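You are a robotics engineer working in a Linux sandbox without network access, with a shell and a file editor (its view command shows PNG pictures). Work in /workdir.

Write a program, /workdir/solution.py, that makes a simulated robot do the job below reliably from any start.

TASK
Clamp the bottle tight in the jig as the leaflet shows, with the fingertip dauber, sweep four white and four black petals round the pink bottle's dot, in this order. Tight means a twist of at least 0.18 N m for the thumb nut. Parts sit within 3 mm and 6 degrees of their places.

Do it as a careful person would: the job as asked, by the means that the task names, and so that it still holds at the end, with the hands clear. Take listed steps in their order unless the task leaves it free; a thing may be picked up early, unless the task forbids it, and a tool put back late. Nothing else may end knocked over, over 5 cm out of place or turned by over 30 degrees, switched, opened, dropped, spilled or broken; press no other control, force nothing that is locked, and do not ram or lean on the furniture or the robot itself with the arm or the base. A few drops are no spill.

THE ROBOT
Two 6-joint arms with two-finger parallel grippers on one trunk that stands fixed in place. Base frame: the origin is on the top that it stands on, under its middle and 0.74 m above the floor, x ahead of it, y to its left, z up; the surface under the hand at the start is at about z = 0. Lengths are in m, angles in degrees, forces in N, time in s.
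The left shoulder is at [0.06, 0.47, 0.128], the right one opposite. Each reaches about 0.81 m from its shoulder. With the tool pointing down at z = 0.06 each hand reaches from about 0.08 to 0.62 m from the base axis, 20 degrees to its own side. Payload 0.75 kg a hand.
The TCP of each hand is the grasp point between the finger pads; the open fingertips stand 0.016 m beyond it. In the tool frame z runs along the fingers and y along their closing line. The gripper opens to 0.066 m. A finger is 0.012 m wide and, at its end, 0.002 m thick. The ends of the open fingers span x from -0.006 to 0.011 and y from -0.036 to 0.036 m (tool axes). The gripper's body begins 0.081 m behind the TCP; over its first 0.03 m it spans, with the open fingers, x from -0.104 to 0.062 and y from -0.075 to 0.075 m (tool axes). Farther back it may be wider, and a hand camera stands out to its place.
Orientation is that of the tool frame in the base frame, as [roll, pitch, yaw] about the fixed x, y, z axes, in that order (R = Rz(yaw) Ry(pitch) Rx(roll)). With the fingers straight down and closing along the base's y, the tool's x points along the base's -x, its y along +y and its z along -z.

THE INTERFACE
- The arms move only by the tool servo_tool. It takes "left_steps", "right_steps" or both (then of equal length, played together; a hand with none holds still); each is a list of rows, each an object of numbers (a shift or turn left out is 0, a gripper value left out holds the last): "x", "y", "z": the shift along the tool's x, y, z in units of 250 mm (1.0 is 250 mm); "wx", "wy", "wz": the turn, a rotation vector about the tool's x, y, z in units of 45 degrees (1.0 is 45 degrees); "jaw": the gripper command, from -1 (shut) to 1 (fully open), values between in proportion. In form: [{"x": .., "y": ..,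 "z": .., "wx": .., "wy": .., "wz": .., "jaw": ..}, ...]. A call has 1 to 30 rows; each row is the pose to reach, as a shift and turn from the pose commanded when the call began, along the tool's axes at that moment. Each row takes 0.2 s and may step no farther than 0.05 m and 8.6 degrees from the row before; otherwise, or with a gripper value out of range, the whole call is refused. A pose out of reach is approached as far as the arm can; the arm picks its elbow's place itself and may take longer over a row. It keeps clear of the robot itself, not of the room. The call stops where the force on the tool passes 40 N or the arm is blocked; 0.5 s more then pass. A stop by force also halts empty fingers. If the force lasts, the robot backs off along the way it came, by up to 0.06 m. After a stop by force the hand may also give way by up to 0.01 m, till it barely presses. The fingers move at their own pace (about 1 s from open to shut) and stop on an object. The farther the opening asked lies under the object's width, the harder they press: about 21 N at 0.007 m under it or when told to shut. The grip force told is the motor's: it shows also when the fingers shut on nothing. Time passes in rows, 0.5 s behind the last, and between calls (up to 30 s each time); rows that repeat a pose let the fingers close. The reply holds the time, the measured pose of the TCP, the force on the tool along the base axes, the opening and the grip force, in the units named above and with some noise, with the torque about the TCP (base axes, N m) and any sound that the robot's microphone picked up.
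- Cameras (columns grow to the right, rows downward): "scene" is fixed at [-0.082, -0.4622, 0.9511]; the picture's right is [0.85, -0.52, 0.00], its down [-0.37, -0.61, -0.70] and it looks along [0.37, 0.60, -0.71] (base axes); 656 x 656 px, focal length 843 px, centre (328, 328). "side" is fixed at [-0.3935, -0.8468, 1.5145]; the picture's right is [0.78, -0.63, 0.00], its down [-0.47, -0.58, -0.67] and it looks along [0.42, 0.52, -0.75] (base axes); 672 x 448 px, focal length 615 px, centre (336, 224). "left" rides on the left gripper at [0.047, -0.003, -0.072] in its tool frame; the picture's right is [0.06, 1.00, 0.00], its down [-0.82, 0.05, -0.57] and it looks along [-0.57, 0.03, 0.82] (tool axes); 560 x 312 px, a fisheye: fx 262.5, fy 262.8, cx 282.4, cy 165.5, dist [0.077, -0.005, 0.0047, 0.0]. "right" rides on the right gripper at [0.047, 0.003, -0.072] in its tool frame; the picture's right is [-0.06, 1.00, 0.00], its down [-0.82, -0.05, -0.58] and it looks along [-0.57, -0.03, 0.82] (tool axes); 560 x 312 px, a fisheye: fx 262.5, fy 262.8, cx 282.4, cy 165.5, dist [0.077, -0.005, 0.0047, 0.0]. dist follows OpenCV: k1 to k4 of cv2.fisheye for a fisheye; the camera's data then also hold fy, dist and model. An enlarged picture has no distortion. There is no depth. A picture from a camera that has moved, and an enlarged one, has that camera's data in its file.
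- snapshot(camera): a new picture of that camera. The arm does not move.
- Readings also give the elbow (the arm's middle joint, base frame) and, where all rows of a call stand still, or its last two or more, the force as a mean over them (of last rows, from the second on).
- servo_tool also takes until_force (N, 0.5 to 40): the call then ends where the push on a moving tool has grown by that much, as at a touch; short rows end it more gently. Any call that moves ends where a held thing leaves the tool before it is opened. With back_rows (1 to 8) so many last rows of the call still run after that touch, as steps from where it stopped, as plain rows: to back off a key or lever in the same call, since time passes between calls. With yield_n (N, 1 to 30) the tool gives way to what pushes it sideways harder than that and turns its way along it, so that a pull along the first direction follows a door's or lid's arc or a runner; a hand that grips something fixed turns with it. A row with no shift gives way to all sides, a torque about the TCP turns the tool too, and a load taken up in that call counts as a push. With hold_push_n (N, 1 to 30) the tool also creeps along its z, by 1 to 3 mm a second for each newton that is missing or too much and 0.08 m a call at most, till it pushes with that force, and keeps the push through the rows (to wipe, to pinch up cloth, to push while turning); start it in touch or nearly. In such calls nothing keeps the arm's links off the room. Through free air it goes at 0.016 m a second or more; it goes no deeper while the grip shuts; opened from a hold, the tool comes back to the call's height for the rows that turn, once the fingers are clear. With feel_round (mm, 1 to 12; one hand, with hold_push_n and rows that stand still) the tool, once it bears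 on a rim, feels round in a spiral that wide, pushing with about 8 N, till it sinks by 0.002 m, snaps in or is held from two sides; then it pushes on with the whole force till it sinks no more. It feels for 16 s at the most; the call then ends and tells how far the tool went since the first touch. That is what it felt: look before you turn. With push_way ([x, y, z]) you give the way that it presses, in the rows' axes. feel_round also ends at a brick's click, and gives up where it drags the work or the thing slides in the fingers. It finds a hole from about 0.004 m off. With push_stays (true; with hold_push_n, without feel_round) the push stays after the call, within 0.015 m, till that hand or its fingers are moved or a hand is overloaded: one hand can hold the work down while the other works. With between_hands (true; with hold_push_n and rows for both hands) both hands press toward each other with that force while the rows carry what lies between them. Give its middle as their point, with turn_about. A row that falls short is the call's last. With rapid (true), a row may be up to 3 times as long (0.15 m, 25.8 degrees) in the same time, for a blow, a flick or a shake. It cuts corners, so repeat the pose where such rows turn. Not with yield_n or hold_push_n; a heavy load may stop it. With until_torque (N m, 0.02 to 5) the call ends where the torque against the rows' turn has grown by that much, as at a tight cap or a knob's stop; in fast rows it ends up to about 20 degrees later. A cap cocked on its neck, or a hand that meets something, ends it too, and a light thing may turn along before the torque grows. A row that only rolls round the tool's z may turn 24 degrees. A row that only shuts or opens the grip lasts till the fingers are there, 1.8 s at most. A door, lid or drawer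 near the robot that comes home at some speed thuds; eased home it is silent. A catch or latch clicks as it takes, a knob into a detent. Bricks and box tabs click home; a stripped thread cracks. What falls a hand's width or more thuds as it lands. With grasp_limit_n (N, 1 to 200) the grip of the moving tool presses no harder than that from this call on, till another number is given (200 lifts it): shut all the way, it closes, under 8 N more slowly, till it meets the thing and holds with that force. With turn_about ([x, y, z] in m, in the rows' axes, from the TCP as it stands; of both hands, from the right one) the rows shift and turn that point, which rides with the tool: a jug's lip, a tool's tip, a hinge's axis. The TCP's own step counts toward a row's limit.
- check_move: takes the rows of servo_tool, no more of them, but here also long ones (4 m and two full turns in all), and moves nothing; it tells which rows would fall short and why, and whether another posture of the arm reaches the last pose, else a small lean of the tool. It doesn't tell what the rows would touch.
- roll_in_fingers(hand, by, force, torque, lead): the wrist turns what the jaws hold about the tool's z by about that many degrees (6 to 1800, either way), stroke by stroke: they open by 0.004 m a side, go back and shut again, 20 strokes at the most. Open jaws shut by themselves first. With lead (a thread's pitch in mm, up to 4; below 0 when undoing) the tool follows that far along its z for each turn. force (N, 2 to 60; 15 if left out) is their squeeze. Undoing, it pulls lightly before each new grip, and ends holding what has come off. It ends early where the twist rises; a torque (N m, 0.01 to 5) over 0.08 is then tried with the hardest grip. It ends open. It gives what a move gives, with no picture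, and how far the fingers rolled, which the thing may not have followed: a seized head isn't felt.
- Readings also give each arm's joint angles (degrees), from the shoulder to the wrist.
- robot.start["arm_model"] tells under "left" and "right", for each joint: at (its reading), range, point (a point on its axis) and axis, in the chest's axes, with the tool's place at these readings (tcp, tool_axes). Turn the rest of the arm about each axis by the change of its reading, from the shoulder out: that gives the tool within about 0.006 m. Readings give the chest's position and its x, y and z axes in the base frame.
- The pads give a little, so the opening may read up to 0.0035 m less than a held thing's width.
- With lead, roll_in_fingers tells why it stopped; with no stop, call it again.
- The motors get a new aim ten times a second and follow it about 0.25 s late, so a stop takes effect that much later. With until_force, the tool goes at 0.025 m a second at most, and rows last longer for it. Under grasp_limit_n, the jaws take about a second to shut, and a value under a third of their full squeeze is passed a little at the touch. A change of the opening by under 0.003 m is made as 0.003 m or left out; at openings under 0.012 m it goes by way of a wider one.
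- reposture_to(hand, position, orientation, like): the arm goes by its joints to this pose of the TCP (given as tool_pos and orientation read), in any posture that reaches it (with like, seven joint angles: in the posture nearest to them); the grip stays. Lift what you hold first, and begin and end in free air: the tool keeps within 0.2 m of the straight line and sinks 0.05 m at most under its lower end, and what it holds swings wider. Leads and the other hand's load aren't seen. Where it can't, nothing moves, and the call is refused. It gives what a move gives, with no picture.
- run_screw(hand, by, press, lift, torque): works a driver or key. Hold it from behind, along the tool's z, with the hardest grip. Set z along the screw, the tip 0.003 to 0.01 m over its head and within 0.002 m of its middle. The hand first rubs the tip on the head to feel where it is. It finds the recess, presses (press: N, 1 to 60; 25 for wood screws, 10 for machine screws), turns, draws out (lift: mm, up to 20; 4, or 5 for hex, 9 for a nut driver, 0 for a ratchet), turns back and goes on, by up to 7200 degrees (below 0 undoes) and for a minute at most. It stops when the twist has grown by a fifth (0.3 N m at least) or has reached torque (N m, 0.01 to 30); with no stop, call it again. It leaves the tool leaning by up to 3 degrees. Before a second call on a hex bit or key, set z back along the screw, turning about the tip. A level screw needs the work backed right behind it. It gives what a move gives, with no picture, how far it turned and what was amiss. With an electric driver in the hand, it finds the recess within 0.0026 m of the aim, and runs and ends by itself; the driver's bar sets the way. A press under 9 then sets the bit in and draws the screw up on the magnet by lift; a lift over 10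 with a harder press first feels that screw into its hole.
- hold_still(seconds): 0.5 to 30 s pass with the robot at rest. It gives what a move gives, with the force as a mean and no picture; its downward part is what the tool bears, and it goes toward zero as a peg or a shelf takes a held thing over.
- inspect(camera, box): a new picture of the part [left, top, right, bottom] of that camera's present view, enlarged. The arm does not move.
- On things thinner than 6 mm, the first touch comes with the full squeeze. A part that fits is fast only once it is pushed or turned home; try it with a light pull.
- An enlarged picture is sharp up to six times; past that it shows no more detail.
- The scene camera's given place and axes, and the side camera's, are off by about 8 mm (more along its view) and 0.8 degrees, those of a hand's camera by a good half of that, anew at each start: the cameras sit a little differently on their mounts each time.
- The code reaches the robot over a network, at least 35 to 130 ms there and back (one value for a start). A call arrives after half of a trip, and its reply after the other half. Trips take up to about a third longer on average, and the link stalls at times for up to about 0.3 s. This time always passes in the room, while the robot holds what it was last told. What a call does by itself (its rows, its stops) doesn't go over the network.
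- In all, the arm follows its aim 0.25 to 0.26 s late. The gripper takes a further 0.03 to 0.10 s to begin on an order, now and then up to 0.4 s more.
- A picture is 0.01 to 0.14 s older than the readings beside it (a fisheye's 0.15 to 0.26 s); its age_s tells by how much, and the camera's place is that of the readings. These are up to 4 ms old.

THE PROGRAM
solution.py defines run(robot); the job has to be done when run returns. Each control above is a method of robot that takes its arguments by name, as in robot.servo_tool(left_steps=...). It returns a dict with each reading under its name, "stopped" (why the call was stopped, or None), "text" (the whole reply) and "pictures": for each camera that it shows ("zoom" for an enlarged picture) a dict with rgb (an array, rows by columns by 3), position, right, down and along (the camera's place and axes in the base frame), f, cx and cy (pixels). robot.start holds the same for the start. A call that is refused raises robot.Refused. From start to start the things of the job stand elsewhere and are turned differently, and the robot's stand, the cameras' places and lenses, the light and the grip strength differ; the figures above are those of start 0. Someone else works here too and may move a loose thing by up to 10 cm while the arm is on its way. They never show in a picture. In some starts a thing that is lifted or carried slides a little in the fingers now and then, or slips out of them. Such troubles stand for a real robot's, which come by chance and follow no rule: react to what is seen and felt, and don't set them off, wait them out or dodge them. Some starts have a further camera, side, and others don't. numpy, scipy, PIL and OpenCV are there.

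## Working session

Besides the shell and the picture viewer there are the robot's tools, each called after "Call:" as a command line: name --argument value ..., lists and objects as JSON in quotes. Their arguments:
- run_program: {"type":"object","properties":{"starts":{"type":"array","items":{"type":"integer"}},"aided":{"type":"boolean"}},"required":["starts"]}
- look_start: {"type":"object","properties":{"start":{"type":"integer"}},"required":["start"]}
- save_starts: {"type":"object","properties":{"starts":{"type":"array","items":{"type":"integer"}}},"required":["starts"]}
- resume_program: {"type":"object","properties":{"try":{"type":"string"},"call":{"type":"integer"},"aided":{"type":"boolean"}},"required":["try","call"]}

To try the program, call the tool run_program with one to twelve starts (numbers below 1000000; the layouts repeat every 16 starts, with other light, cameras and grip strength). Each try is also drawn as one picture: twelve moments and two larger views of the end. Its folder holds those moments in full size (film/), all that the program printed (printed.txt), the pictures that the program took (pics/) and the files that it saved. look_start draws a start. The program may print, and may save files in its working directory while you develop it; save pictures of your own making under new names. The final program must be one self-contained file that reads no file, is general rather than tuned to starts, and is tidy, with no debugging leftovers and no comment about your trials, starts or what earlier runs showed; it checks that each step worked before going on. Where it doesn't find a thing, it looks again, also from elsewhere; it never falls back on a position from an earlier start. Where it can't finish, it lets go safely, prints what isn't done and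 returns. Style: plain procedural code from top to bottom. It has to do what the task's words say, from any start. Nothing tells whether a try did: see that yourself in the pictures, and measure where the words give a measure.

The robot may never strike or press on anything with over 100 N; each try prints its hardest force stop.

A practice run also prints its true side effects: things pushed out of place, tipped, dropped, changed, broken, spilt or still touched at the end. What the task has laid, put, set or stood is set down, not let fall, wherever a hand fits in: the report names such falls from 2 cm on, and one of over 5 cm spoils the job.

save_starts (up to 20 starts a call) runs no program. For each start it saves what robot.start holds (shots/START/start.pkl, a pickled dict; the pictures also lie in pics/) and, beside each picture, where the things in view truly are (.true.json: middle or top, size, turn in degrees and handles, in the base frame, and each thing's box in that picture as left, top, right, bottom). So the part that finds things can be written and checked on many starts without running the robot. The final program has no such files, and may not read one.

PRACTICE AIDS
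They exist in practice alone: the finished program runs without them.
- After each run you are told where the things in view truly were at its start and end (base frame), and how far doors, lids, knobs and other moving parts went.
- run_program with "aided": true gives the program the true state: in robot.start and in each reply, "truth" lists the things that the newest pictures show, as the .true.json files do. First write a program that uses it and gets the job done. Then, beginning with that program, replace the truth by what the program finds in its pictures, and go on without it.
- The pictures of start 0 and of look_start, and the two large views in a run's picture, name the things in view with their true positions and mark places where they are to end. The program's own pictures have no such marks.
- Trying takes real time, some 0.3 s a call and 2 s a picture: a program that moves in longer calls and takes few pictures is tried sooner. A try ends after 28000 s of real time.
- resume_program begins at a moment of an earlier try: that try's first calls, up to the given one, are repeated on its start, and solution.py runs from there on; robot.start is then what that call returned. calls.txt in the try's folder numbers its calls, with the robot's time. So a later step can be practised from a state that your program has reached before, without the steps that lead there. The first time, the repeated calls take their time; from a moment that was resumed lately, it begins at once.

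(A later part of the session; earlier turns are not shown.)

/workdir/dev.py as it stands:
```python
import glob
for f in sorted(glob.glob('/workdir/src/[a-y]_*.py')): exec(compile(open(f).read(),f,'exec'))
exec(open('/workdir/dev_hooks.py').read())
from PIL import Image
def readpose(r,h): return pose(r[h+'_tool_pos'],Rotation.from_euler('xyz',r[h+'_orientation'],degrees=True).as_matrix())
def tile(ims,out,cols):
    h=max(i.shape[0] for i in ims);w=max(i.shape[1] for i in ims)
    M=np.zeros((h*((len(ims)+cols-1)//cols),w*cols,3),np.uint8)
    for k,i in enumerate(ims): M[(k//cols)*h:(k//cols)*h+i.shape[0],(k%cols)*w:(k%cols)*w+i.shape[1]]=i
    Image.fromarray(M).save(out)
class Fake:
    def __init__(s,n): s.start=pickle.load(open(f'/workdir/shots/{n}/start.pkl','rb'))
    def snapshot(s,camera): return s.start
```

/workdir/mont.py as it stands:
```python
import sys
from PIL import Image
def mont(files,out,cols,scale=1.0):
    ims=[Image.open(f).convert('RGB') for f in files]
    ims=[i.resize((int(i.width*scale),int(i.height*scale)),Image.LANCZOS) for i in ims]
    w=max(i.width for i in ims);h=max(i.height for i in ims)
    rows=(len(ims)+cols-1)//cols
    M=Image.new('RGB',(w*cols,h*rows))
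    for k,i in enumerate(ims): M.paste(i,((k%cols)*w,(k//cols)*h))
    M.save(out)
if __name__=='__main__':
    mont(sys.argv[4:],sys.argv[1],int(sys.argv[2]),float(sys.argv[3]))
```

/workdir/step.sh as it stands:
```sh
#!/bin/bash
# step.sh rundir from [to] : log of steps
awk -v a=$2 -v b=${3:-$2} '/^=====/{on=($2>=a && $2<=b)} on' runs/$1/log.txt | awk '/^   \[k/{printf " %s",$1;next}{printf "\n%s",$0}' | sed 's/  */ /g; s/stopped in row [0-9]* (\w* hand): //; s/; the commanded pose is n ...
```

```bash
cd /workdir; ./step.sh 041_start5 25 | grep -v "load match\|jig match" | head -40; ./step.sh 041_start7 26 | grep -v "load match\|jig match" | head -50;
```

```text
===== 25 paint_petal white 16.3 175 275 attempt 0 call 1006 t 1323.6
 paints [(0.086, array([ 434.1, -268. ]), array([ 438.1, -220. ]))]
leads [2.25 2.57 2.81 1.78 1.68]
 down [ 1.62 -0.4 4.44] [-1.6 0.39 -0.77]
 down [ 1.87 -2.47 3.21] [-1.85 2.46 -0.77]
 down [ 1.6 -2.09 1.9 ] [-1.58 2.08 -0.7 ]
 down [ 1.68 -0.63 0.71] [-1.67 0.62 -0.81]
 down [ 2.19 -0.49 0.86] [-2.17 0.48 -2.15]
dip [ 2.97 -0.13 0.1 ]
tip 0.120709226 -0.20764315
dot by [-0.75 -0.15] darkness 0.46337813
leads [-7.23 -9.25 -8.43 -7.81 -7.91]
 down [0.14 1.35 0.55] [-0.13 -1.34 0.16]
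 down [ 0.61 0.94 -0.79] [-0.6 -0.93 -0.66]
 down [ 1.09 0.75 -0.86] [-1.08 -0.74 -1.94]
 r 15.1 a 182 h -0.6 extra [0.39 0.34 0. ] lead [ 1.42 5.23 -2.22]
 r 15.2 a 190 h -0.7 extra [0.78 0.57 0. ] lead [ 1.8 4.88 -2.15]
 r 17.5 a 204 h -0.7 extra [ 0.97 -0.33 0. ] lead [ 1.64 1.66 -1.73]
 r 16.4 a 212 h -0.6 extra [ 1.01 -0.39 0. ] lead [ 1.16 -0.16 -2.02]
 r 16.1 a 220 h -0.6 extra [ 0.96 -0.22 0. ] lead [ 1.04 0.63 -2.25]
 r 15.8 a 228 h -0.5 extra [ 1.08 -0. 0. ] lead [ 1.43 0.61 -2.34]
 r 15.9 a 234 h -0.3 extra [0.93 0.23 0. ] lead [ 0.87 0.45 -2.69]
 r 16.1 a 240 h -0.1 extra [0.68 0.38 0. ] lead [ 0.44 -0.23 -2.85]
 r 16.6 a 249 h -0.1 extra [0.86 0.29 0. ] lead [ 1.23 -1.42 -2.44]
 r 16.8 a 256 h -0.4 extra [0.71 0.13 0. ] lead [ 0.57 -3.62 -2.35]
 r 16.9 a 262 h -0.3 extra [ 0.66 -0.07 0. ] lead [ 0.66 -5.11 -2.33]
 r 16.8 a 273 h 0.1 extra [ 1.02 -0.17 0. ] lead [ 1.65 -6.19 -2.8 ]
petal change 0.16414279 -0.09925255


===== 26 paint_petal white 16.3 -5 95 attempt 0 call 1459 t 1733.7
dauber's block match 0.98 of 161 [-0.86 -1.2 -0.11 -0.26 -0.3 -0.1 ] [k223]
dauber match 0.94 of 84 [-0.29 0.09 0.2 -1.25 -2.62 0. ] [k224]
dauber's block match 0.95 of 171 [-0.33 -0.57 0.14 -0.16 -0.09 0.12] [k225]
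dauber match 0.89 of 84 [-0.34 -0. -0.88 -1.19 -2.51 0. ] [k226]
closed 14.7
way with 0 vias; gaps [ 7.57 20. ]
dot by [-0.59 -1.45] darkness 0.31945077
DOT [ 1.44 -55.59 108.27 1.82 1.82 89.99]
 paints [(0.106, array([ 439.5, -269.1]), array([ 433.5, -220.1]))]
leads [-3.65 -3.09 -3.92 -4.33 -5.13]
 down [ 1.31 -1.05 4.66] [-1.31 1.05 -0.29]
 down [ 0.12 -1.08 2.29] [-0.12 1.08 0.37]
 down [ 0.06 -1.01 1.09] [-0.05 1.02 -0.81]
 down [ 0.45 -0.8 0.74] [-0.45 0.81 -1.66]
dip [ 1.36 -0.22 0.91]
tip 0.02688393 -0.20718966
dot by [ 0.11 -0.22] darkness 0.3201315
leads [-10.25 -11.48 -10.77 -11.91 -11.38]
 down [-0.65 0.44 3.15] [ 0.66 -0.42 -1.87]
 r 17.0 a -2 h 2.6 extra [ 0.48 -0.51 0. ] lead [ 1.98 -5.58 -3.71]
 r 16.4 a 1 h 2.7 extra [ 0.81 -1.17 0. ] lead [ 2.1 -6.08 -4.18]
 r 16.3 a 2 h 2.5 extra [ 1.23 -2.03 0. ] lead [ 2.58 -7.37 -4.49]
 r 16.5 a 3 h 2.5 extra [ 1.7 -2.81 0. ] lead [ 3.13 -8.01 -5. ]
 r 16.4 a 3 h 2.5 extra [ 2.14 -3.64 0. ] lead [ 3.54 -8.71 -5.69]
 r 16.5 a 3 h 2.4 extra [ 2.69 -4.52 0. ] lead [ 4.24 -9.68 -6.54]
 r 16.4 a 3 h 2.4 extra [ 3.2 -5.49 0. ] lead [ 4.72 -10.68 -7.72]
 r 16.4 a 3 h 2.4 extra [ 3.69 -6.4 0. ] lead [ 5.15 -11.64 -9.15]
 r 16.5 a 3 h 2.4 extra [ 4.2 -7.25 0. ] lead [ 5.71 -12.38 -11.06]
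 r 16.2 a 5 h 2.3 extra [ 4.56 -8.02 0. ] lead [ 5.85 -12.92 -13.45]
 r 16.6 a 5 h 2.2 extra [ 5.14 -8.86 0. ] lead [ 6.72 -13.92 -16.52]
 r 17.1 a 5 h 2.1 extra [ 5.9 -9.63 0. ] lead [ 7.81 -14.35 -20.59]
 r 17.5 a 5 h 1.7 extra [ 6.8 -10.26 0. ] lead [ 8.97 -14.42 -25.53]
 r 17.8 a 5 h -5.6 extra [ 7.85 -10.98 0. ] lead [ 10.31 -14.86 -25.13]
 r 17.8 a 5 h -12.6 extra [ 8.88 -11.61 0. ] lead [ 11.35 -15.04 -24.76]
 r 17.1 a 5 h -18.6 extra [ 9.64 -12.34 0. ] lead [ 11.71 -15.58 -25.32]
 r 17.0 a 21 h -30.3 extra [ 9.77 -12.71 0. ] lead [ 10.86 -15.9 -20.27]
 r 27.6 a 59 h -35.9 extra [ 10.23 -13.94 0. ] lead [ 11.93 -16. -20.46]
 r 34.6 a 73 h -36.6 extra [ 12.79 -16.62 0. ] lead [ 17.99 -15.91 -27.55]
 r 38.5 a 81 h -35.7 extra [ 15.05 -18.85 0. ] lead [ 19.43 -15.56 -34.67]
 r 39.1 a 82 h -35.9 extra [ 18.04 -20.85 0. ] lead [ 23.31 -15.47 -43.15]
 r 39.9 a 82 h -36.2 extra [ 21.09 -22.84 0. ] lead [ 26.41 -17.3 -54.07]
Trouble: the right arm the force on the tool passed its limit at 40 N (the readings are from after the stop)
Trouble: the dauber has slipped in the fingers
```

```bash
cd /workdir; for s in 0 5 6 8 11; do echo "## $s"; awk '/^===== .*paint_petal/{printf "\n%s %s %s %s: ",$2,$4,$6,$7; n=0; mx=0; sw=0} /^tip/{sw=1} sw&&/^leads/{l=$0; gsub(/leads|\[|\]/,"",l); split(l,a," "); printf "lead %s ",a[3]} sw&&/^ +down/{l=$0; gsub(/down|\[|\]/,"",l); split(l,a," "); printf "d(%s,%s) ",a[3],a[6]} /^ +r /{n++; l=$0; gsub(/\[|\]/," ",l); split(l,a," "); printf "%s/%.0f ",a[6],a[14]} /^petal change/{printf " chg %.2f %.2f",$3,$4}' runs/041_start$s/log.txt | cut -c1-260; done
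```

```text
## 0

23 white -5 95: lead -10.88 d(2.52,-1.9) 0.2/-1 0.4/-2 0.5/-2 0.3/-2 -0.2/-2 -0.4/-2 -0.3/-2 -0.2/-2 -0.3/-2 -0.3/-2 -0.5/-2 -1.0/-2 -0.9/-2 -1.1/-2  chg 0.21 -0.16
24 white 185 85: lead -7.92 d(0.67,-0.06) d(-0.48,-0.86) d(-0.54,-1.95) -0.6/-2 -0.5/-2 -0.7/-2 -0.6/-2 -0.5/-2 -0.6/-2 -0.5/-2 -1.3/-1 -1.0/-2 -1.0/-2 -0.7/-2 -0.8/-2 -1.2/-1 -1.2/-1 -1.3/-1 -1.2/-2 -1.3/-2  chg 0.19 -0.11
25 white 5 -95: lead -8.82 d(2.32,-0.64) d(0.88,-0.58) d(-0.06,-1.07) d(0.06,-2.13) 0.1/-2 0.2/-2 0.1/-2 0.1/-2 0.3/-3 0.1/-2 0.7/-2 0.2/-3 0.5/-3 0.3/-3 0.3/-3 0.0/-3 -0.1/-2  chg 0.25 -0.12
26 white 175 275: lead -8.75 d(1.26,-0.01) d(-0.31,-0.44) d(-0.32,-2.01) -0.6/-2 -0.2/-2 -0.3/-2 -0.4/-2 -0.3/-1 -0.2/-2 -0.1/-2 0.2/-3 0.3/-2 0.6/-3 0.1/-2 0.2/-3 -0.1/-2  chg 0.20 -0.11
27 black -50 50: lead -10.22 d(1.02,0.42) d(-0.1,-0.89) d(-0.15,-1.96) 0.0/-1 -0.2/-2 -0.2/-1 -0.2/-2 -0.0/-2 -0.1/-2 0.2/-3 -0.2/-2 -0.2/-2 -0.1/-2 -0.3/-2 -0.4/-2 -0.8/-2  chg -0.25 -0.00
28 black 130 230: lead -8.62 d(1.17,0.33) d(-0.37,-0.48) d(-0.65,-1.73) -0.6/-2 -0.5/-2 -0.7/-2 -0.6/-2 -0.7/-2 -0.8/-2 -0.6/-2 -0.5/-2 -0.9/-2 -0.5/-2 -0.0/-3 -0.3/-3 -0.2/-2 -0.4/-2  chg -0.36 -0.00
29 black 140 40: lead -7.01 d(0.47,0.47) d(-0.65,-0.9) d(-0.62,-2.05) -0.5/-2 -0.6/-2 -0.4/-2 -0.4/-2 -0.4/-2 -0.5/-1 -0.3/-2 -0.6/-1 -0.5/-2 -0.4/-2 -0.4/-2  chg -0.35 -0.00
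30 black 220 320: lead -8.04 d(-0.12,0.62) d(-0.57,-1.57) -0.4/-1 -0.1/-2 0.2/-2 0.2/-2 0.0/-2 -0.0/-2 0.0/-2 -0.0/-2 -0.2/-2  chg -0.43 -0.00
## 5

22 white -5 95: lead 3.45 d(1.41,1.62) d(-0.25,-0.35) d(-0.11,-2.14) -0.2/-2 -0.3/-2 -0.3/-2 -0.4/-2 -0.4/-2 -0.4/-2 -0.8/-2 -1.0/-2 -0.8/-2 -0.6/-2 -1.1/-2 -1.0/-2 -1.4/-2 -1.7/-1  chg 0.29 -0.14
23 white 185 85: lead -7.79 d(2.77,0.25) d(1.38,-0.62) d(-0.86,0.23) d(-0.86,-2.01) -0.9/-2 -0.9/-2 -0.8/-2 -0.9/-2 -1.1/-2 -1.1/-1 -1.2/-2 -1.2/-2 -0.8/-1 -1.2/-2 -1.4/-2 -1.4/-2  chg 0.20 -0.11
24 white 5 -95: lead -10.85 d(0.51,-0.31) d(-0.32,-1.18) d(-0.43,-1.89) -0.4/-2 0.0/-2 -0.3/-3 -0.3/-3 0.0/-3 -0.2/-3 -0.2/-3 0.7/-3 0.3/-3 -0.3/-3 -0.5/-3 -0.5/-3 -0.7/-3  chg 0.20 -0.12
25 white 175 275: lead -8.43 d(0.55,0.16) d(-0.79,-0.66) d(-0.86,-1.94) -0.6/-2 -0.7/-2 -0.7/-2 -0.6/-2 -0.6/-2 -0.5/-2 -0.3/-3 -0.1/-3 -0.1/-2 -0.4/-2 -0.3/-2 0.1/-3  chg 0.16 -0.10
26 black -50 50: lead -9.72 d(2.33,-1.77) 2.7/-3 2.7/-3 2.7/-4 2.5/-4 2.4/-5 2.6/-6 2.4/-7 2.4/-9 2.4/-11 2.2/-13 2.1/-16 2.0/-21 1.8/-26 1.5/-33 1.4/-42 -7.7/-45 -19.0/-47 -40.8/-40 -41.1/-52 
27 black -50 50: 
28 black -50 50: 
29 black -50 50: 
30 black -50 50: 
31 black -50 50: 
## 6

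22 white -5 95: lead -10.15 d(0.92,0.04) d(0.23,-1.31) -0.0/-2 0.1/-2 -0.0/-2 -0.2/-2 -0.4/-2 -0.4/-2 -0.6/-2 -0.4/-2 -0.5/-2 -0.5/-3 -0.5/-2 -0.6/-2 -1.1/-1 -1.2/-1 -1.0/-2  chg 0.23 -0.14
23 white 185 85: lead -9.3 d(3.01,-1.32) -0.8/-0 -0.6/-1 -0.7/-2 -0.8/-2 -0.8/-1 -0.7/-2 -0.9/-2 -0.9/-2 -1.1/-1 -0.9/-2 -1.0/-2 -1.2/-1  chg 0.24 -0.11
24 white 5 -95: lead -10.14 d(1.55,-0.38) d(-0.22,-0.24) d(-0.31,-1.91) -0.4/-2 -0.2/-2 -0.2/-2 -0.0/-3 -0.1/-2 -0.3/-2 -0.3/-3 0.1/-3 -0.0/-2 0.0/-2 0.1/-3 -0.2/-3 -0.3/-3 -0.4/-2 -0.2/-2  chg 0.18 -0.12
25 white 175 275: lead -10.26 d(1.37,-0.02) d(-0.27,-0.37) d(-0.35,-1.93) -0.3/-2 -0.4/-2 -0.3/-2 -0.3/-2 -0.3/-2 -0.5/-1 -0.1/-2 -0.1/-2 0.1/-2 0.2/-2 -0.1/-2 0.1/-2 0.2/-2 0.1/-2 0.2/-2  chg 0.21 -0.12
26 black -50 50: lead -11.01 d(1.02,-0.31) d(0.29,-1.27) 0.3/-3 -0.1/-2 0.0/-2 -0.1/-2 -0.2/-2 0.0/-2 -0.2/-2 -0.6/-2 -0.7/-2 -0.7/-2  chg -0.16 -0.00
27 black 130 230: lead -8.38 d(-0.13,0.96) d(-0.62,-1.52) -0.8/-2 -0.7/-2 -0.7/-2 -1.0/-2 -1.1/-2 -0.8/-2 -0.7/-3 -0.8/-2 -0.9/-2 -0.5/-2 -0.5/-2 -0.5/-2 -0.4/-2 -0.6/-2  chg -0.37 -0.00
28 black 140 40: lead -9. d(1.93,-0.25) d(-0.58,0.51) d(-0.89,-1.7) -1.0/-2 -1.0/-1 -0.8/-2 -0.9/-2 -0.8/-2 -0.9/-2 -0.8/-2 -0.8/-2 -0.7/-2  chg -0.27 -0.00
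29 black 220 320: lead -9.97 d(1.54,-0.39) d(-0.19,-0.27) d(-0.19,-2.01) 0.2/-2 0.3/-2 0.4/-2 0.6/-2 0.6/-2 0.5/-2 0.4/-2 0.3/-2 0.2/-2 0.0/-2 -0.0/-2 0.0/-2  chg -0.42 -0.01
## 8

22 white -5 95: lead -12.15 d(2.59,-1.58) -0.6/-1 -0.7/-1 -0.8/-2 -0.9/-2 -1.1/-2 -1.5/-2 -1.4/-2 -1.5/-2 -1.3/-2 -1.7/-2 -1.9/-2 -1.9/-2 -2.0/-2 -2.1/-2  chg 0.25 -0.13
23 white 185 85: lead -9.66 d(0.7,0.02) d(-1.,-0.3) d(-1.02,-1.99) -1.1/-2 -1.1/-2 -1.2/-2 -1.2/-2 -1.0/-2 -1.6/-1 -1.3/-2 -1.6/-2 -1.1/-3 -1.1/-3 -1.0/-3 -1.8/0 -1.8/-1 -1.6/-1  chg 0.22 -0.10
24 white 5 -95: lead -12.53 d(1.13,-0.11) d(-0.6,-0.28) d(-0.6,-2.) -0.9/-2 -0.6/-2 -0.8/-2 -0.6/-2 -0.6/-2 -0.3/-2 -0.6/-2 -0.1/-2 -0.1/-3 -0.3/-3 -0.4/-3 -0.5/-3 -0.5/-3 -0.7/-3 -0.7/-3  chg 0.26 -0.15
25 white 175 275: lead -9.46 d(0.86,-0.09) d(-1.27,0.12) d(-1.21,-2.07) -1.3/-2 -1.1/-2 -1.0/-2 -1.0/-3 -0.9/-2 -0.9/-1 -0.3/-2 -0.2/-3 -0.1/-3 -0.2/-3 -0.2/-3 -0.2/-3 -0.2/-4 -0.2/-5 -0.2/-6 -0.4/-7  chg 0.21 -0.10
26 black -50 50: lead -9.92 d(3.67,-0.55) d(2.45,-0.78) d(1.25,-0.81) d(0.33,-1.08) d(-0.1,-1.57) 0.3/-2 0.2/-2 0.1/-2 0.2/-2 0.0/-2 0.1/-2 -0.2/-2 -0.2/-2 -0.3/-2 -0.5/-2 -0.5/-2  chg 0.03 -0.00
27 black -50 50: lead -10.98 d(3.36,-1.9) -0.4/-1 -0.3/-1 -0.3/-1 -0.3/-2 -0.2/-2 -0.8/-2 -0.8/-2 -0.6/-2 -0.7/-2 -0.6/-2 -0.6/-2 -1.1/-1 -1.5/-1  chg 0.05 -0.00
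28 black -50 50: lead -12.14 d(0.85,0.34) d(-0.39,-0.77) d(-0.7,-1.7) 0.1/-2 0.1/-2 -0.2/-2 -0.1/-2 -0.4/-2 -0.3/-2 -0.0/-2 -0.1/-2 -0.4/-3 -0.4/-2 -0.5/-2 -0.4/-2 -0.7/-2 -1.1/-2  chg -0.07 -0.00
29 black 130 230: lead -8.61 d(2.04,-0.01) d(0.36,-0.32) d(-0.59,-1.05) d(-0.54,-2.05) -0.7/-2 -0.7/-2 -1.0/-2 -1.1/-2 -0.9/-2 -1.0/-2 -0.8/-2 -0.5/-3 -1.0/-2 -0.5/-2 -0.6/-2 -0.6/-2  chg -0.38 0.00
30 black 140 40: lead -9.18 d(1.98,-0.09) d(-0.78,0.76) d(-0.65,-2.14) -1.1/-2 -1.1/-2 -1.1/-2 -1.0/-2 -0.9/-2 -1.1/-2 -0.8/-2 -0.9/-2 -0.9/-2 -0.7/-2 -0.8/-2 -0.7/-2  chg -0.30 0.00
31 black 220 320: lead -10.34 d(0.65,-0.19) d(-0.59,-0.76) d(-0.79,-1.8) -0.5/-2 -0.7/-2 -0.5/-2 -0.5/-2 -0.1/-2 0.0/-2 -0.4/-2 -0.6/-2 -0.5/-2  chg -0.37 -0.00
## 11

22 white -5 95: lead -12.31 d(1.11,-0.2) d(1.,-1.91) 0.8/-2 0.8/-2 0.9/-2 0.4/-1 0.3/-2 0.3/-3 0.2/-2 0.5/-2 0.4/-2 0.3/-2 0.3/-2 0.2/-2 -0.0/-2 -0.3/-2 -0.1/-2  chg 0.26 -0.14
23 white 185 85: lead -11.8 d(0.38,-0.21) d(0.41,-2.03) 0.3/-2 0.4/-2 0.2/-2 0.2/-2 0.3/-2 0.4/-2 0.4/-2 0.2/-2 0.2/-2 0.0/-2 0.2/-2 0.1/-1 0.2/-1 0.3/-2 0.2/-2 0.1/-2 0.1/-2  chg 0.20 -0.11
24 white 5 -95: lead -12.44 d(1.82,0.05) d(0.9,-1.09) d(0.59,-1.7) 0.6/-2 0.7/-2 0.8/-2 0.8/-3 0.7/-3 0.6/-2 0.8/-1 1.0/-3 1.1/-3 0.8/-2 0.7/-2 0.7/-2 0.3/-2 0.5/-2 0.5/-2  chg 0.23 -0.12
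25 white 175 275: lead -10.03 d(2.,-0.5) d(1.99,-2.) -0.2/-1 0.4/-2 0.2/-2 0.1/-2 0.1/-2 0.3/-2 0.3/-2 0.4/-2 0.5/-2 0.3/-1 0.3/-1 0.5/-2  chg 0.17 -0.11
26 black -50 50: lead -9.99 d(1.34,0.23) d(0.25,-0.92) d(0.27,-2.03) 0.8/-1 0.6/-2 0.6/-2 0.6/-2 0.5/-2 0.2/-2 0.4/-2 0.4/-2 0.4/-2 0.7/-3 0.3/-2 0.0/-2 -0.0/-2  chg -0.19 -0.00
27 black 130 230: lead -11.82 d(3.45,-1.91) -0.2/-1 -0.3/-1 -0.3/-2 -0.3/-1 -0.3/-2 -0.3/-2 -0.4/-2 -0.5/-2 -0.2/-2 -0.1/-2 -0.4/-2 -0.1/-2 -0.1/-2  chg -0.43 -0.00
28 black 140 40: lead -11.37 d(0.46,-0.13) d(0.04,-1.59) 0.0/-2 -0.1/-2 -0.1/-2 0.1/-2 0.2/-2 0.0/-2 0.3/-2 0.2/-2 0.1/-1 0.1/-2 0.0/-2  chg -0.34 -0.01
29 black 220 320: lead -13.95 d(0.08,-0.34) d(0.03,-1.96) 0.2/-2 0.1/-2 0.3/-2 0.7/-2 0.6/-2 0.6/-2 0.7/-2 0.6/-1 0.5/-2 0.4/-2 0.3/-2 0.4/-2 0.3/-2 0.5/-3  chg -0.45 -0.00
```

```bash
cd /workdir; ./step.sh 041_start7 26 | head -24; ./step.sh 041_start7 26 | tail -8; ls runs/041_start7/pics | tail -30 | tr '\n' ' '; ls runs/041_start7/film
```

```text
===== 26 paint_petal white 16.3 -5 95 attempt 0 call 1459 t 1733.7
dauber's block match 0.98 of 161 [-0.86 -1.2 -0.11 -0.26 -0.3 -0.1 ] [k223]
dauber match 0.94 of 84 [-0.29 0.09 0.2 -1.25 -2.62 0. ] [k224]
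dauber's block match 0.95 of 171 [-0.33 -0.57 0.14 -0.16 -0.09 0.12] [k225]
dauber match 0.89 of 84 [-0.34 -0. -0.88 -1.19 -2.51 0. ] [k226]
closed 14.7
load match 0.98 of 132 [-1.74 -1.15 0.69 0.21 -4.89 -0.11] [k227]
way with 0 vias; gaps [ 7.57 20. ]
load match 0.98 of 131 [-0.07 -0.02 0.24 0.05 -0.16 -0.02] [k228]
load match 0.98 of 131 [-0. -0. 0.02 0. -0.02 -0. ] [k229]
jig match 0.94 of 95 [-0.25 0.07 -0.53 -0.1 -0.08 -0.06]
dot by [-0.59 -1.45] darkness 0.31945077
DOT [ 1.44 -55.59 108.27 1.82 1.82 89.99]
load match 0.98 of 130 [ 0.07 0.03 -0.06 -0.04 -0.16 0.01] [k230]
load match 0.97 of 130 [ 0. 0. -0. -0. -0.01 0. ] [k231]
jig match 0.00 of 0 [-0. -0. 0. 0. 0. 0.]
 paints [(0.106, array([ 439.5, -269.1]), array([ 433.5, -220.1]))]
leads [-3.65 -3.09 -3.92 -4.33 -5.13]
 down [ 1.31 -1.05 4.66] [-1.31 1.05 -0.29]
 down [ 0.12 -1.08 2.29] [-0.12 1.08 0.37]
 down [ 0.06 -1.01 1.09] [-0.05 1.02 -0.81]
 down [ 0.45 -0.8 0.74] [-0.45 0.81 -1.66]
dip [ 1.36 -0.22 0.91]
load match 0.67 of 45 [ 0.25 -0.12 -0.02 0.22 -2.16 0. ] [k237]
load match 0.41 of 86 [-2.5 0.12 -0.53 -0.08 -3.62 -0.01] [k238]
load match 0.47 of 135 [-10.38 4.53 26.7 -1.08 -45.48 -0.87] [k239]
Trouble: the dauber has slipped in the fingers
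load match 0.39 of 96 [-0.5 -0.01 0.08 -0.08 -0.75 0.03] [k240]
load match 0.80 of 79 [-15.43 -1.37 4.5 -4.59 -34.01 0.32] [k241]
load match 0.90 of 147 [ 3.16 -0.01 2.42 0.53 -16.49 0.18] [k242]

760_left.json 760_left.png 762_left.json 762_left.png 767_left.json 767_left.png 873_left.json 873_left.png 875_left.json 875_left.png 877_left.json 877_left.png 879_left.json 879_left.png 881_left.json 881_left.png 883_left.json 883_left.png 885_left.json 885_left.png 888_left.json 888_left.png 894_left.json 894_left.png 963_left.json 963_left.png 966_left.json 966_left.png 973_left.json 973_left.png 00_0s.png
01_59s.png
02_113s.png
03_187s.png
04_309s.png
05_477s.png
06_726s.png
07_905s.png
08_1118s.png
09_1392s.png
10_1710s.png
11_2058s.png
```

```bash
cd /workdir; python3 mont.py /tmp/m.png 2 0.7 runs/041_start7/k23[2-9]*.jpg; ls runs/041_start7/k23*
```

```text
runs/041_start7/k230_load.jpg
runs/041_start7/k231_load.jpg
runs/041_start7/k232_load.jpg
runs/041_start7/k233_load.jpg
runs/041_start7/k234_load.jpg
runs/041_start7/k235_load.jpg
runs/041_start7/k236_load.jpg
runs/041_start7/k237_load.jpg
runs/041_start7/k238_load.jpg
runs/041_start7/k239_load.jpg
```

View /tmp/m.png

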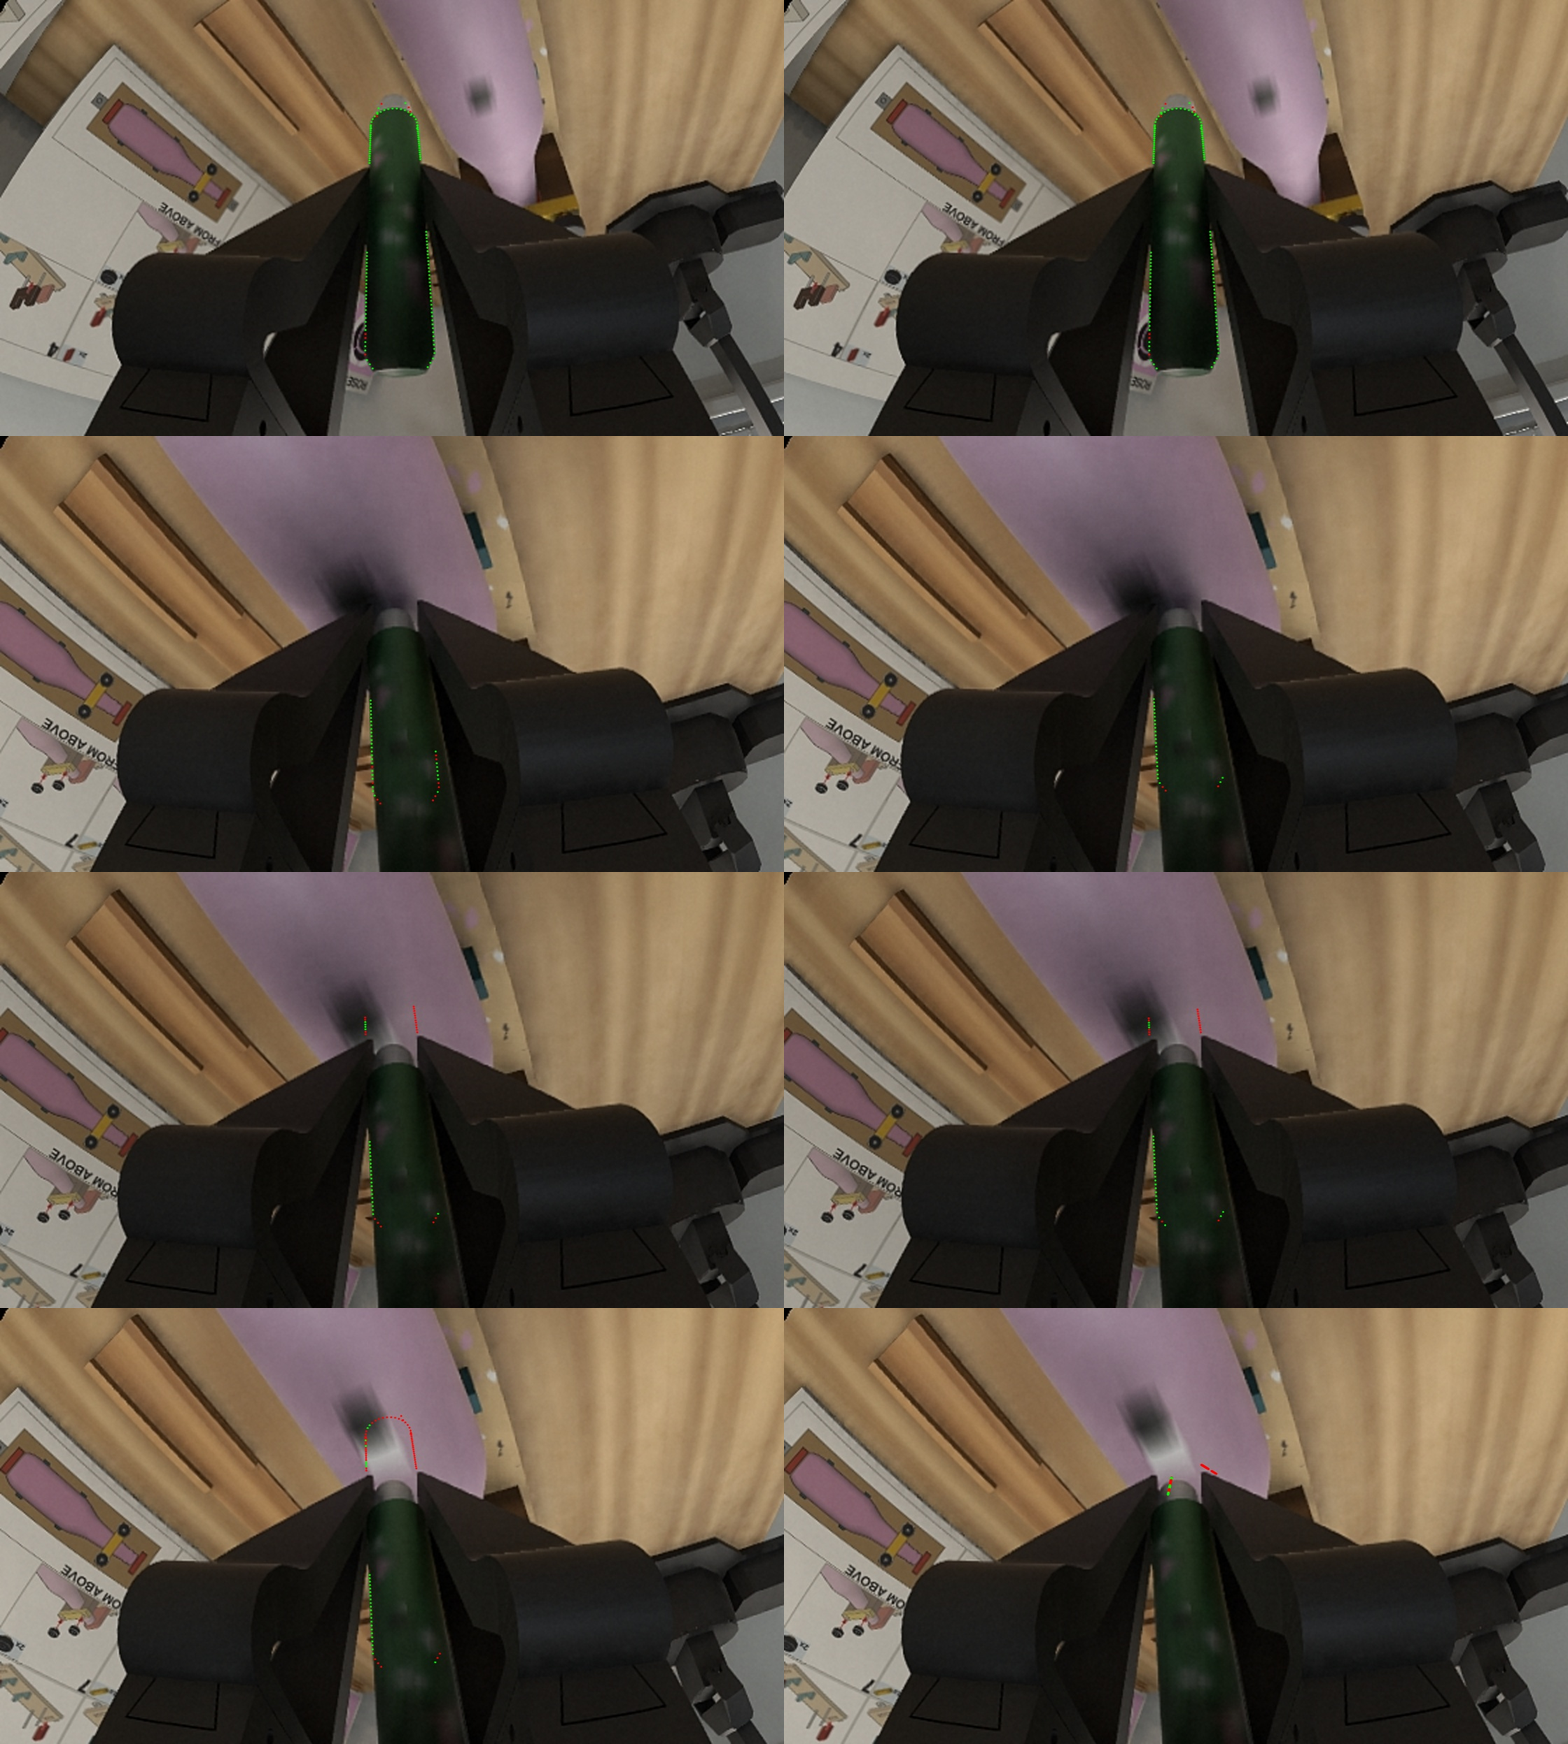

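```bash
cd /workdir; cat tools/unroll.py; python3 tools/unroll.py runs/041_start8 w
```

```text
import sys
exec(open('/workdir/dev.py').read())
R=pickle.load(open(sys.argv[1]+'/records.pkl','rb'))
ims=[]
for r in R:
    if r['name']!=(sys.argv[2] if len(sys.argv)>2 else 'z'): continue
    v=r['view'];cam=r['tool']@r['mount'];dot=r['dot']
    a,b=np.meshgrid(np.arange(-30,30,.25)*MM,np.arange(-50,50,.25)*MM)
    px=project(v,carry(inv(cam),round_dot(dot,-b,-a)))
    im=sample(v['rgb'],px);im[~in_frame(v,px,0)]=0;im=im.copy()
    g=im.astype(float).mean(-1);m=(np.hypot(a,b)<.012);w=np.clip(np.percentile(g[m],85)*.8-g,0,None)*m
    print(len(ims),(w*-b).sum()/w.sum()/MM,(w*-a).sum()/w.sum()/MM)
    for q in(10,19): cv2.circle(im,(120,200),q*4,(0,255,0),1,cv2.LINE_AA)
    ims.append(im)
tile(ims,'/tmp/m.png',5)
0 0.07017131724881653 -0.08764004764891414
1 -1.4377715651458496 -0.44404691143755426
2 -0.46694892631173 -0.7093310368388405
3 3.557152149207975 -0.814855226011036
4 4.089370263262044 -0.8152569198641688
5 -4.285524953174244 0.1851262332651663
6 -3.8298836976242345 0.40714117758324625
7 2.2737449822598608 0.11572113018931449
8 2.2872101640239832 0.02501464328101828
9 2.003069675825721 0.11118053169223083
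10 2.4566761895972475 0.17163722682335736
11 2.458962258058862 -0.7081946101127957
12 2.3198334910197826 -0.5950368098617822
13 2.5216661234819973 -0.527767649905327
14 3.0266457694442406 -0.46848688898486396
15 0.24554699228977545 -0.5684573966576983
16 0.2480773691422184 -0.6120269287494428
17 0.48016321048590477 -0.2590264521798687
18 0.5377293745627866 -0.32620121482792586
19 0.06381019803359674 -4.470560436208629
```

View /tmp/m.png

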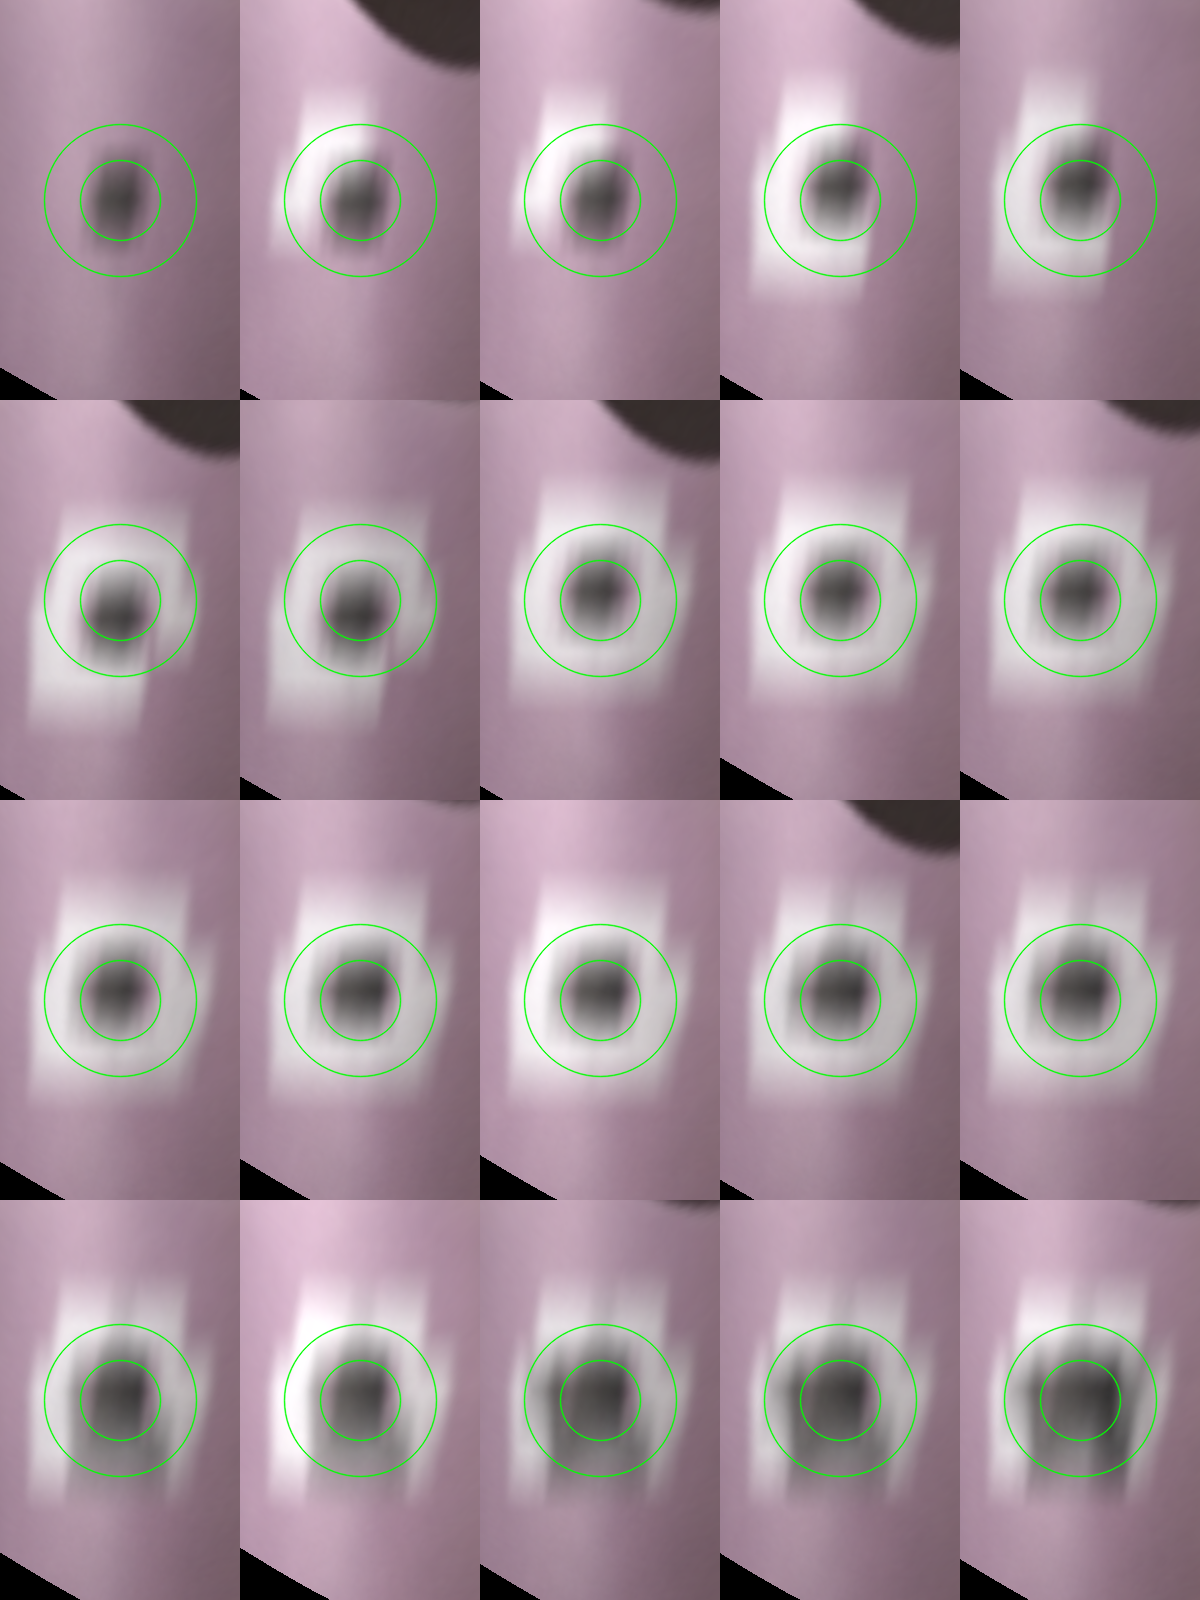

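```bash
cd /workdir; ./step.sh 041_start1 17 19 | grep -v "^jig match"; ./step.sh 041_start9 6 | grep -v "^jig match"; ./step.sh 041_start9 11 12 | grep -v "^jig match" | head -50
```

```text
===== 17 fit_part thumb nut (36, 90, 113) 10 attempt 0 call 824 t 1164.7
grasp [71.64 51.08 14.55] 13.0 0 (0, -30, 0)
way with 3 vias; gaps [20. 20. 15.39 11.07 20. ]
thumb nut match 0.89 of 92 [-2.01 -0.51 -2.47 0.06 -0.03 -0.03] [k136]
thumb nut match 0.92 of 92 [ 0.14 0.19 0.6 -0.12 -0.06 0. ] [k137]
settled [ 0.39 0.58 -0.46 -0.14 0.28 -0.08]
closed 26.5 20.7
load match 0.89 of 61 [-0.04 0.61 -1.17 0.13 0.49 -0.17] [k138]
load match 0.98 of 62 [ 0.16 0.13 -0.11 -0.29 0.36 0.15] [k139]
load match 0.98 of 62 [ 0.02 0.06 0.05 -0.13 0.09 0.07] [k140]
fetched 0.30382511940102547 [-0.51 -0. -0.86] [ 5.77 0.2 20.42]
way with 2 vias; gaps [12.63 12.52 20. 20. ]
load match 0.97 of 62 [-0.04 -0.05 0.08 0.08 0.27 -0.04] [k141]
load match 0.97 of 62 [ 0.02 -0.04 -0.03 0.1 0.1 -0.06] [k143]
eased 44 [-2.39 -0.08 -3.98 -0.58 1.17 0.09]
load match 0.98 of 59 [-2.63 0.06 -2.84 0.24 1.65 -0.15] [k145]
seen [-2.96 -0.08 -0.2 -0.3 -0.48 0.1 ]
load match 0.62 of 45 [-2.8 0.05 -1.9 -0.26 12.46 0.17] [k147]
load match 0.68 of 44 [-1.58 -0.01 -4.11 3.21 19.69 -0.35] [k148]
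Trouble: the left arm the held thing left the tool
way with 1 vias; gaps [-2.28 20. 20. ]
===== 18 fit_part thumb nut (36, 90, 113) 10 attempt 1 call 929 t 1297.0
thumb nut match 0.37 of 91 [ 3.15 0.1 -1.78 -0.12 0.16 0. ] [k150]
thumb nut match 0.41 of 91 [ 5.58 0.62 -0.22 -0.16 0.29 0. ] [k151]
thumb nut match 0.41 of 91 [ 5.09 0.6 0. -0.08 0.34 -0. ] [k152]
Trouble: the thumb nut is not seen in its place
 thumb nut [-231.37 -495.85 0. -134.48] peak 0.55 colour 0.58 views 0
 thumb nut [ 31.58 -416.49 0. -14.46] peak 0.52 colour 0.59 views 0
 thumb nut [ 12.4 -448.23 0. -26.45] peak 0.51 colour 0.20 views 0
 thumb nut [ 0.57 520.34 -0. -56.33] peak 0.47 colour 0.39 views 0
 thumb nut [-175.25 273.4 0. -135.33] peak 0.53 colour 0.84 views 0
 thumb nut [-139.79 310.12 0. 37.26] peak 0.58 colour 0.88 views 0
 thumb nut [-127.5 339.55 0. -93.3 ] peak 0.58 colour 0.88 views 0
 thumb nut [-128.58 392.01 0. -113.42] peak 0.60 colour 0.87 views 0
===== 19 fit_part thumb nut (36, 90, 113) 10 attempt 2 call 978 t 1366.0
grasp [-139.79 310.12 37.26] 90.0 0 None
Trouble: there is no room to take the thumb nut
 thumb nut [ 114.38 -240.29 0. 117.62] peak 0.54 colour 0.52 views 0
 thumb nut [-123.75 -555.29 0. 91.44] peak 0.52 colour 0.35 views 0
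 thumb nut [ -1.74 -452.67 0. -28.61] peak 0.51 colour 0.56 views 0
 thumb nut [ 21.23 -413.5 0. -18.13] peak 0.50 colour 0.49 views 0
 thumb nut [-142.23 -392.79 0. 99.08] peak 0.54 colour 0.36 views 0
 thumb nut [ 154.39 -315.26 0. 111.53] peak 0.54 colour 0.44 views 0
 thumb nut [-174.84 273.9 0. -134.95] peak 0.53 colour 0.85 views 0
 thumb nut [-139.88 313.28 0. 5.35] peak 0.58 colour 0.90 views 0


===== 6 find_loose attempt 0 call 83 t 177.3
 bottle [155.57 -8.6 40. -90.21] peak 0.88 colour 0.76 views 4
 end stop [156.87 275.98 4. 179.94] peak 0.74 colour 0.80 views 6
 end stop [ 156.66 375.93 4. -178.88] peak 0.70 colour 0.85 views 4
 saddle [149.22 166.37 -0. 6.64] peak 0.77 colour 0.72 views 6
 saddle [154.93 225.02 4. -0.17] peak 0.79 colour 0.66 views 3
 neck rest [ -95.83 -543.91 0. -97.7 ] peak 0.68 colour 0.30 views 0
 neck rest [ -63.55 -519.06 0. -100.97] peak 0.68 colour 0.22 views 0
 neck rest [287.61 395.22 -0. -85.71] peak 0.67 colour 0.52 views 0
 neck rest [ 162.34 -336.36 0. -70. ] peak 0.67 colour 0.34 views 0
 clamp bar [-33.21 438.79 -0. -2.61] peak 0.82 colour 0.87 views 2
 thumb nut [-133.1 139.37 0. -179.43] peak 0.75 colour 0.54 views 4
 thumb nut [ 38.98 380.6 -0. 102.39] peak 0.70 colour 0.52 views 4
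 bottle [155.49 -9.05 40. -90.21] peak 0.89 colour 0.80 views 8
 end stop [ 156.73 276.11 4. -179.66] peak 0.73 colour 0.83 views 12
 end stop [ 156.64 376.79 4. -179.37] peak 0.69 colour 0.88 views 6
 saddle [149.49 166.4 0. 6.72] peak 0.78 colour 0.72 views 12
 saddle [155. 225. 4. -0.03] peak 0.81 colour 0.69 views 7
 neck rest [ 143.61 -334.23 0. -77.79] peak 0.72 colour 0.36 views 0
 neck rest [287.57 394.58 0. -86.31] peak 0.71 colour 0.52 views 0
 neck rest [ -29.81 -608.54 0. -90.28] peak 0.67 colour 0.30 views 0
 neck rest [ -94.82 -550.6 0. -97.02] peak 0.68 colour 0.30 views 0
 clamp bar [-33.09 438.8 0. -2.62] peak 0.85 colour 0.93 views 5
 thumb nut [ 38.67 380.49 0. 105.91] peak 0.75 colour 0.51 views 9
 thumb nut [-133.04 139.4 0. 169.68] peak 0.74 colour 0.55 views 8


===== 11 fit_part neck rest (0, 90, 18.0) 105 attempt 0 call 323 t 500.7
Trouble: the neck rest is not found
 bottle [155.44 -7.43 40. -90.2 ] peak 0.87 colour 0.76 views 4
 neck rest [ 23.18 -420.43 0. -91.33] peak 0.68 colour 0.33 views 0
 neck rest [283.86 399.42 -0. -92.65] peak 0.67 colour 0.58 views 0
 neck rest [ 47.96 -398.81 0. -89.38] peak 0.63 colour 0.19 views 0
 neck rest [ 56.55 283.27 0. 134.68] peak 0.63 colour 0.85 views 3
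 clamp bar [-33.13 439.16 0. -2.57] peak 0.82 colour 0.88 views 2
 thumb nut [ 38.89 380.89 0. 103.57] peak 0.73 colour 0.53 views 4
 thumb nut [-132.74 139.81 0. 166.81] peak 0.72 colour 0.54 views 4
===== 12 fit_part neck rest (0, 90, 18.0) 105 attempt 1 call 346 t 532.5
grasp [ 56.55 283.27 134.68] 2.4 0 (1, 0, 0)
neck rest match 0.99 of 345 [-0.65 0.08 0.98 -0.31 -0.03 0.06] [k052]
neck rest match 0.99 of 337 [ 0.02 0.03 -0.05 0.09 0.11 0.08] [k053]
settled [-0.54 -0.17 0.9 -0.13 0.12 0.29]
closed 18.9 32.8
load match 0.98 of 316 [-0.18 -0.21 -0.03 -0.26 -0.01 0.07] [k054]
load match 0.95 of 316 [-0.28 0.01 -0.27 0.01 0.21 -0.01] [k055]
fetched 0.5802563573836653 [-0. -0. -1.] [-29.98 0.17 74.35]
way with 2 vias; gaps [12.8 13.99 20. 20. ]
load match 0.97 of 311 [-0.02 0.01 0.54 0.04 -0.36 0.02] [k056]
load match 0.96 of 310 [ 0.02 0. 0.07 -0.01 -0.09 0. ] [k058]
Trouble: the left arm the force on the tool passed its limit at 42 N (the readings are from after the stop)
load match 0.24 of 164 [ 4. -0.12 1.68 -0.11 -5.06 -0.13] [k060]
load match 0.22 of 168 [ 3.23 0.13 5.42 1.25 -3.45 0.47] [k061]
Trouble: the neck rest has slipped in the fingers
load match 0.18 of 137 [ 3.46 -0.15 1.06 -0.12 -7.44 -0.16] [k062]
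load match 0.24 of 165 [ 3.36 0.21 5.19 0.68 -3.31 0.14] [k063]
Trouble: the neck rest has slipped in the fingers
load match 0.23 of 161 [ 3.92 -0.09 1.84 -0.13 -5.16 -0.19] [k064]
load match 0.30 of 159 [ 3.11 0.49 5.56 -0.08 -3.69 -0.02] [k065]
Trouble: the neck rest has slipped in the fingers
load match 0.17 of 167 [ 4.28 -0.13 1.69 -0.15 -4.23 -0.27] [k066]
load match 0.22 of 166 [ 3.41 0.22 5.12 0.81 -3.26 0.29] [k067]
Trouble: the neck rest has slipped in the fingers
Stopped: the neck rest has slipped in the fingers. Not done: neck rest, bottle, clamp bar, thumb nuts, white petals, black petals, dauber back in its 
load match 0.25 of 161 [ 3.96 -0.11 1.95 -0.16 -4.91 -0.26] [k068]
load match 0.27 of 157 [ 2.74 0.33 6.19 0.55 -4.14 0.17] [k069]
Trouble: the neck rest has slipped in the fingers
load match 0.23 of 158 [ 3.99 -0.15 1.56 -0.14 -5.22 -0.13] [k070]
load match 0.25 of 174 [ 3.84 0.04 4.44 1.38 -2.64 0.44] [k071]
Trouble: the neck rest has slipped in the fingers
load match 0.23 of 162 [ 4.05 -0.11 1.64 -0.12 -4.96 -0.12] [k072]
load match 0.24 of 162 [ 2.87 0.18 6.03 1.19 -3.91 0.44] [k073]
Trouble: the neck rest has slipped in the fingers
```

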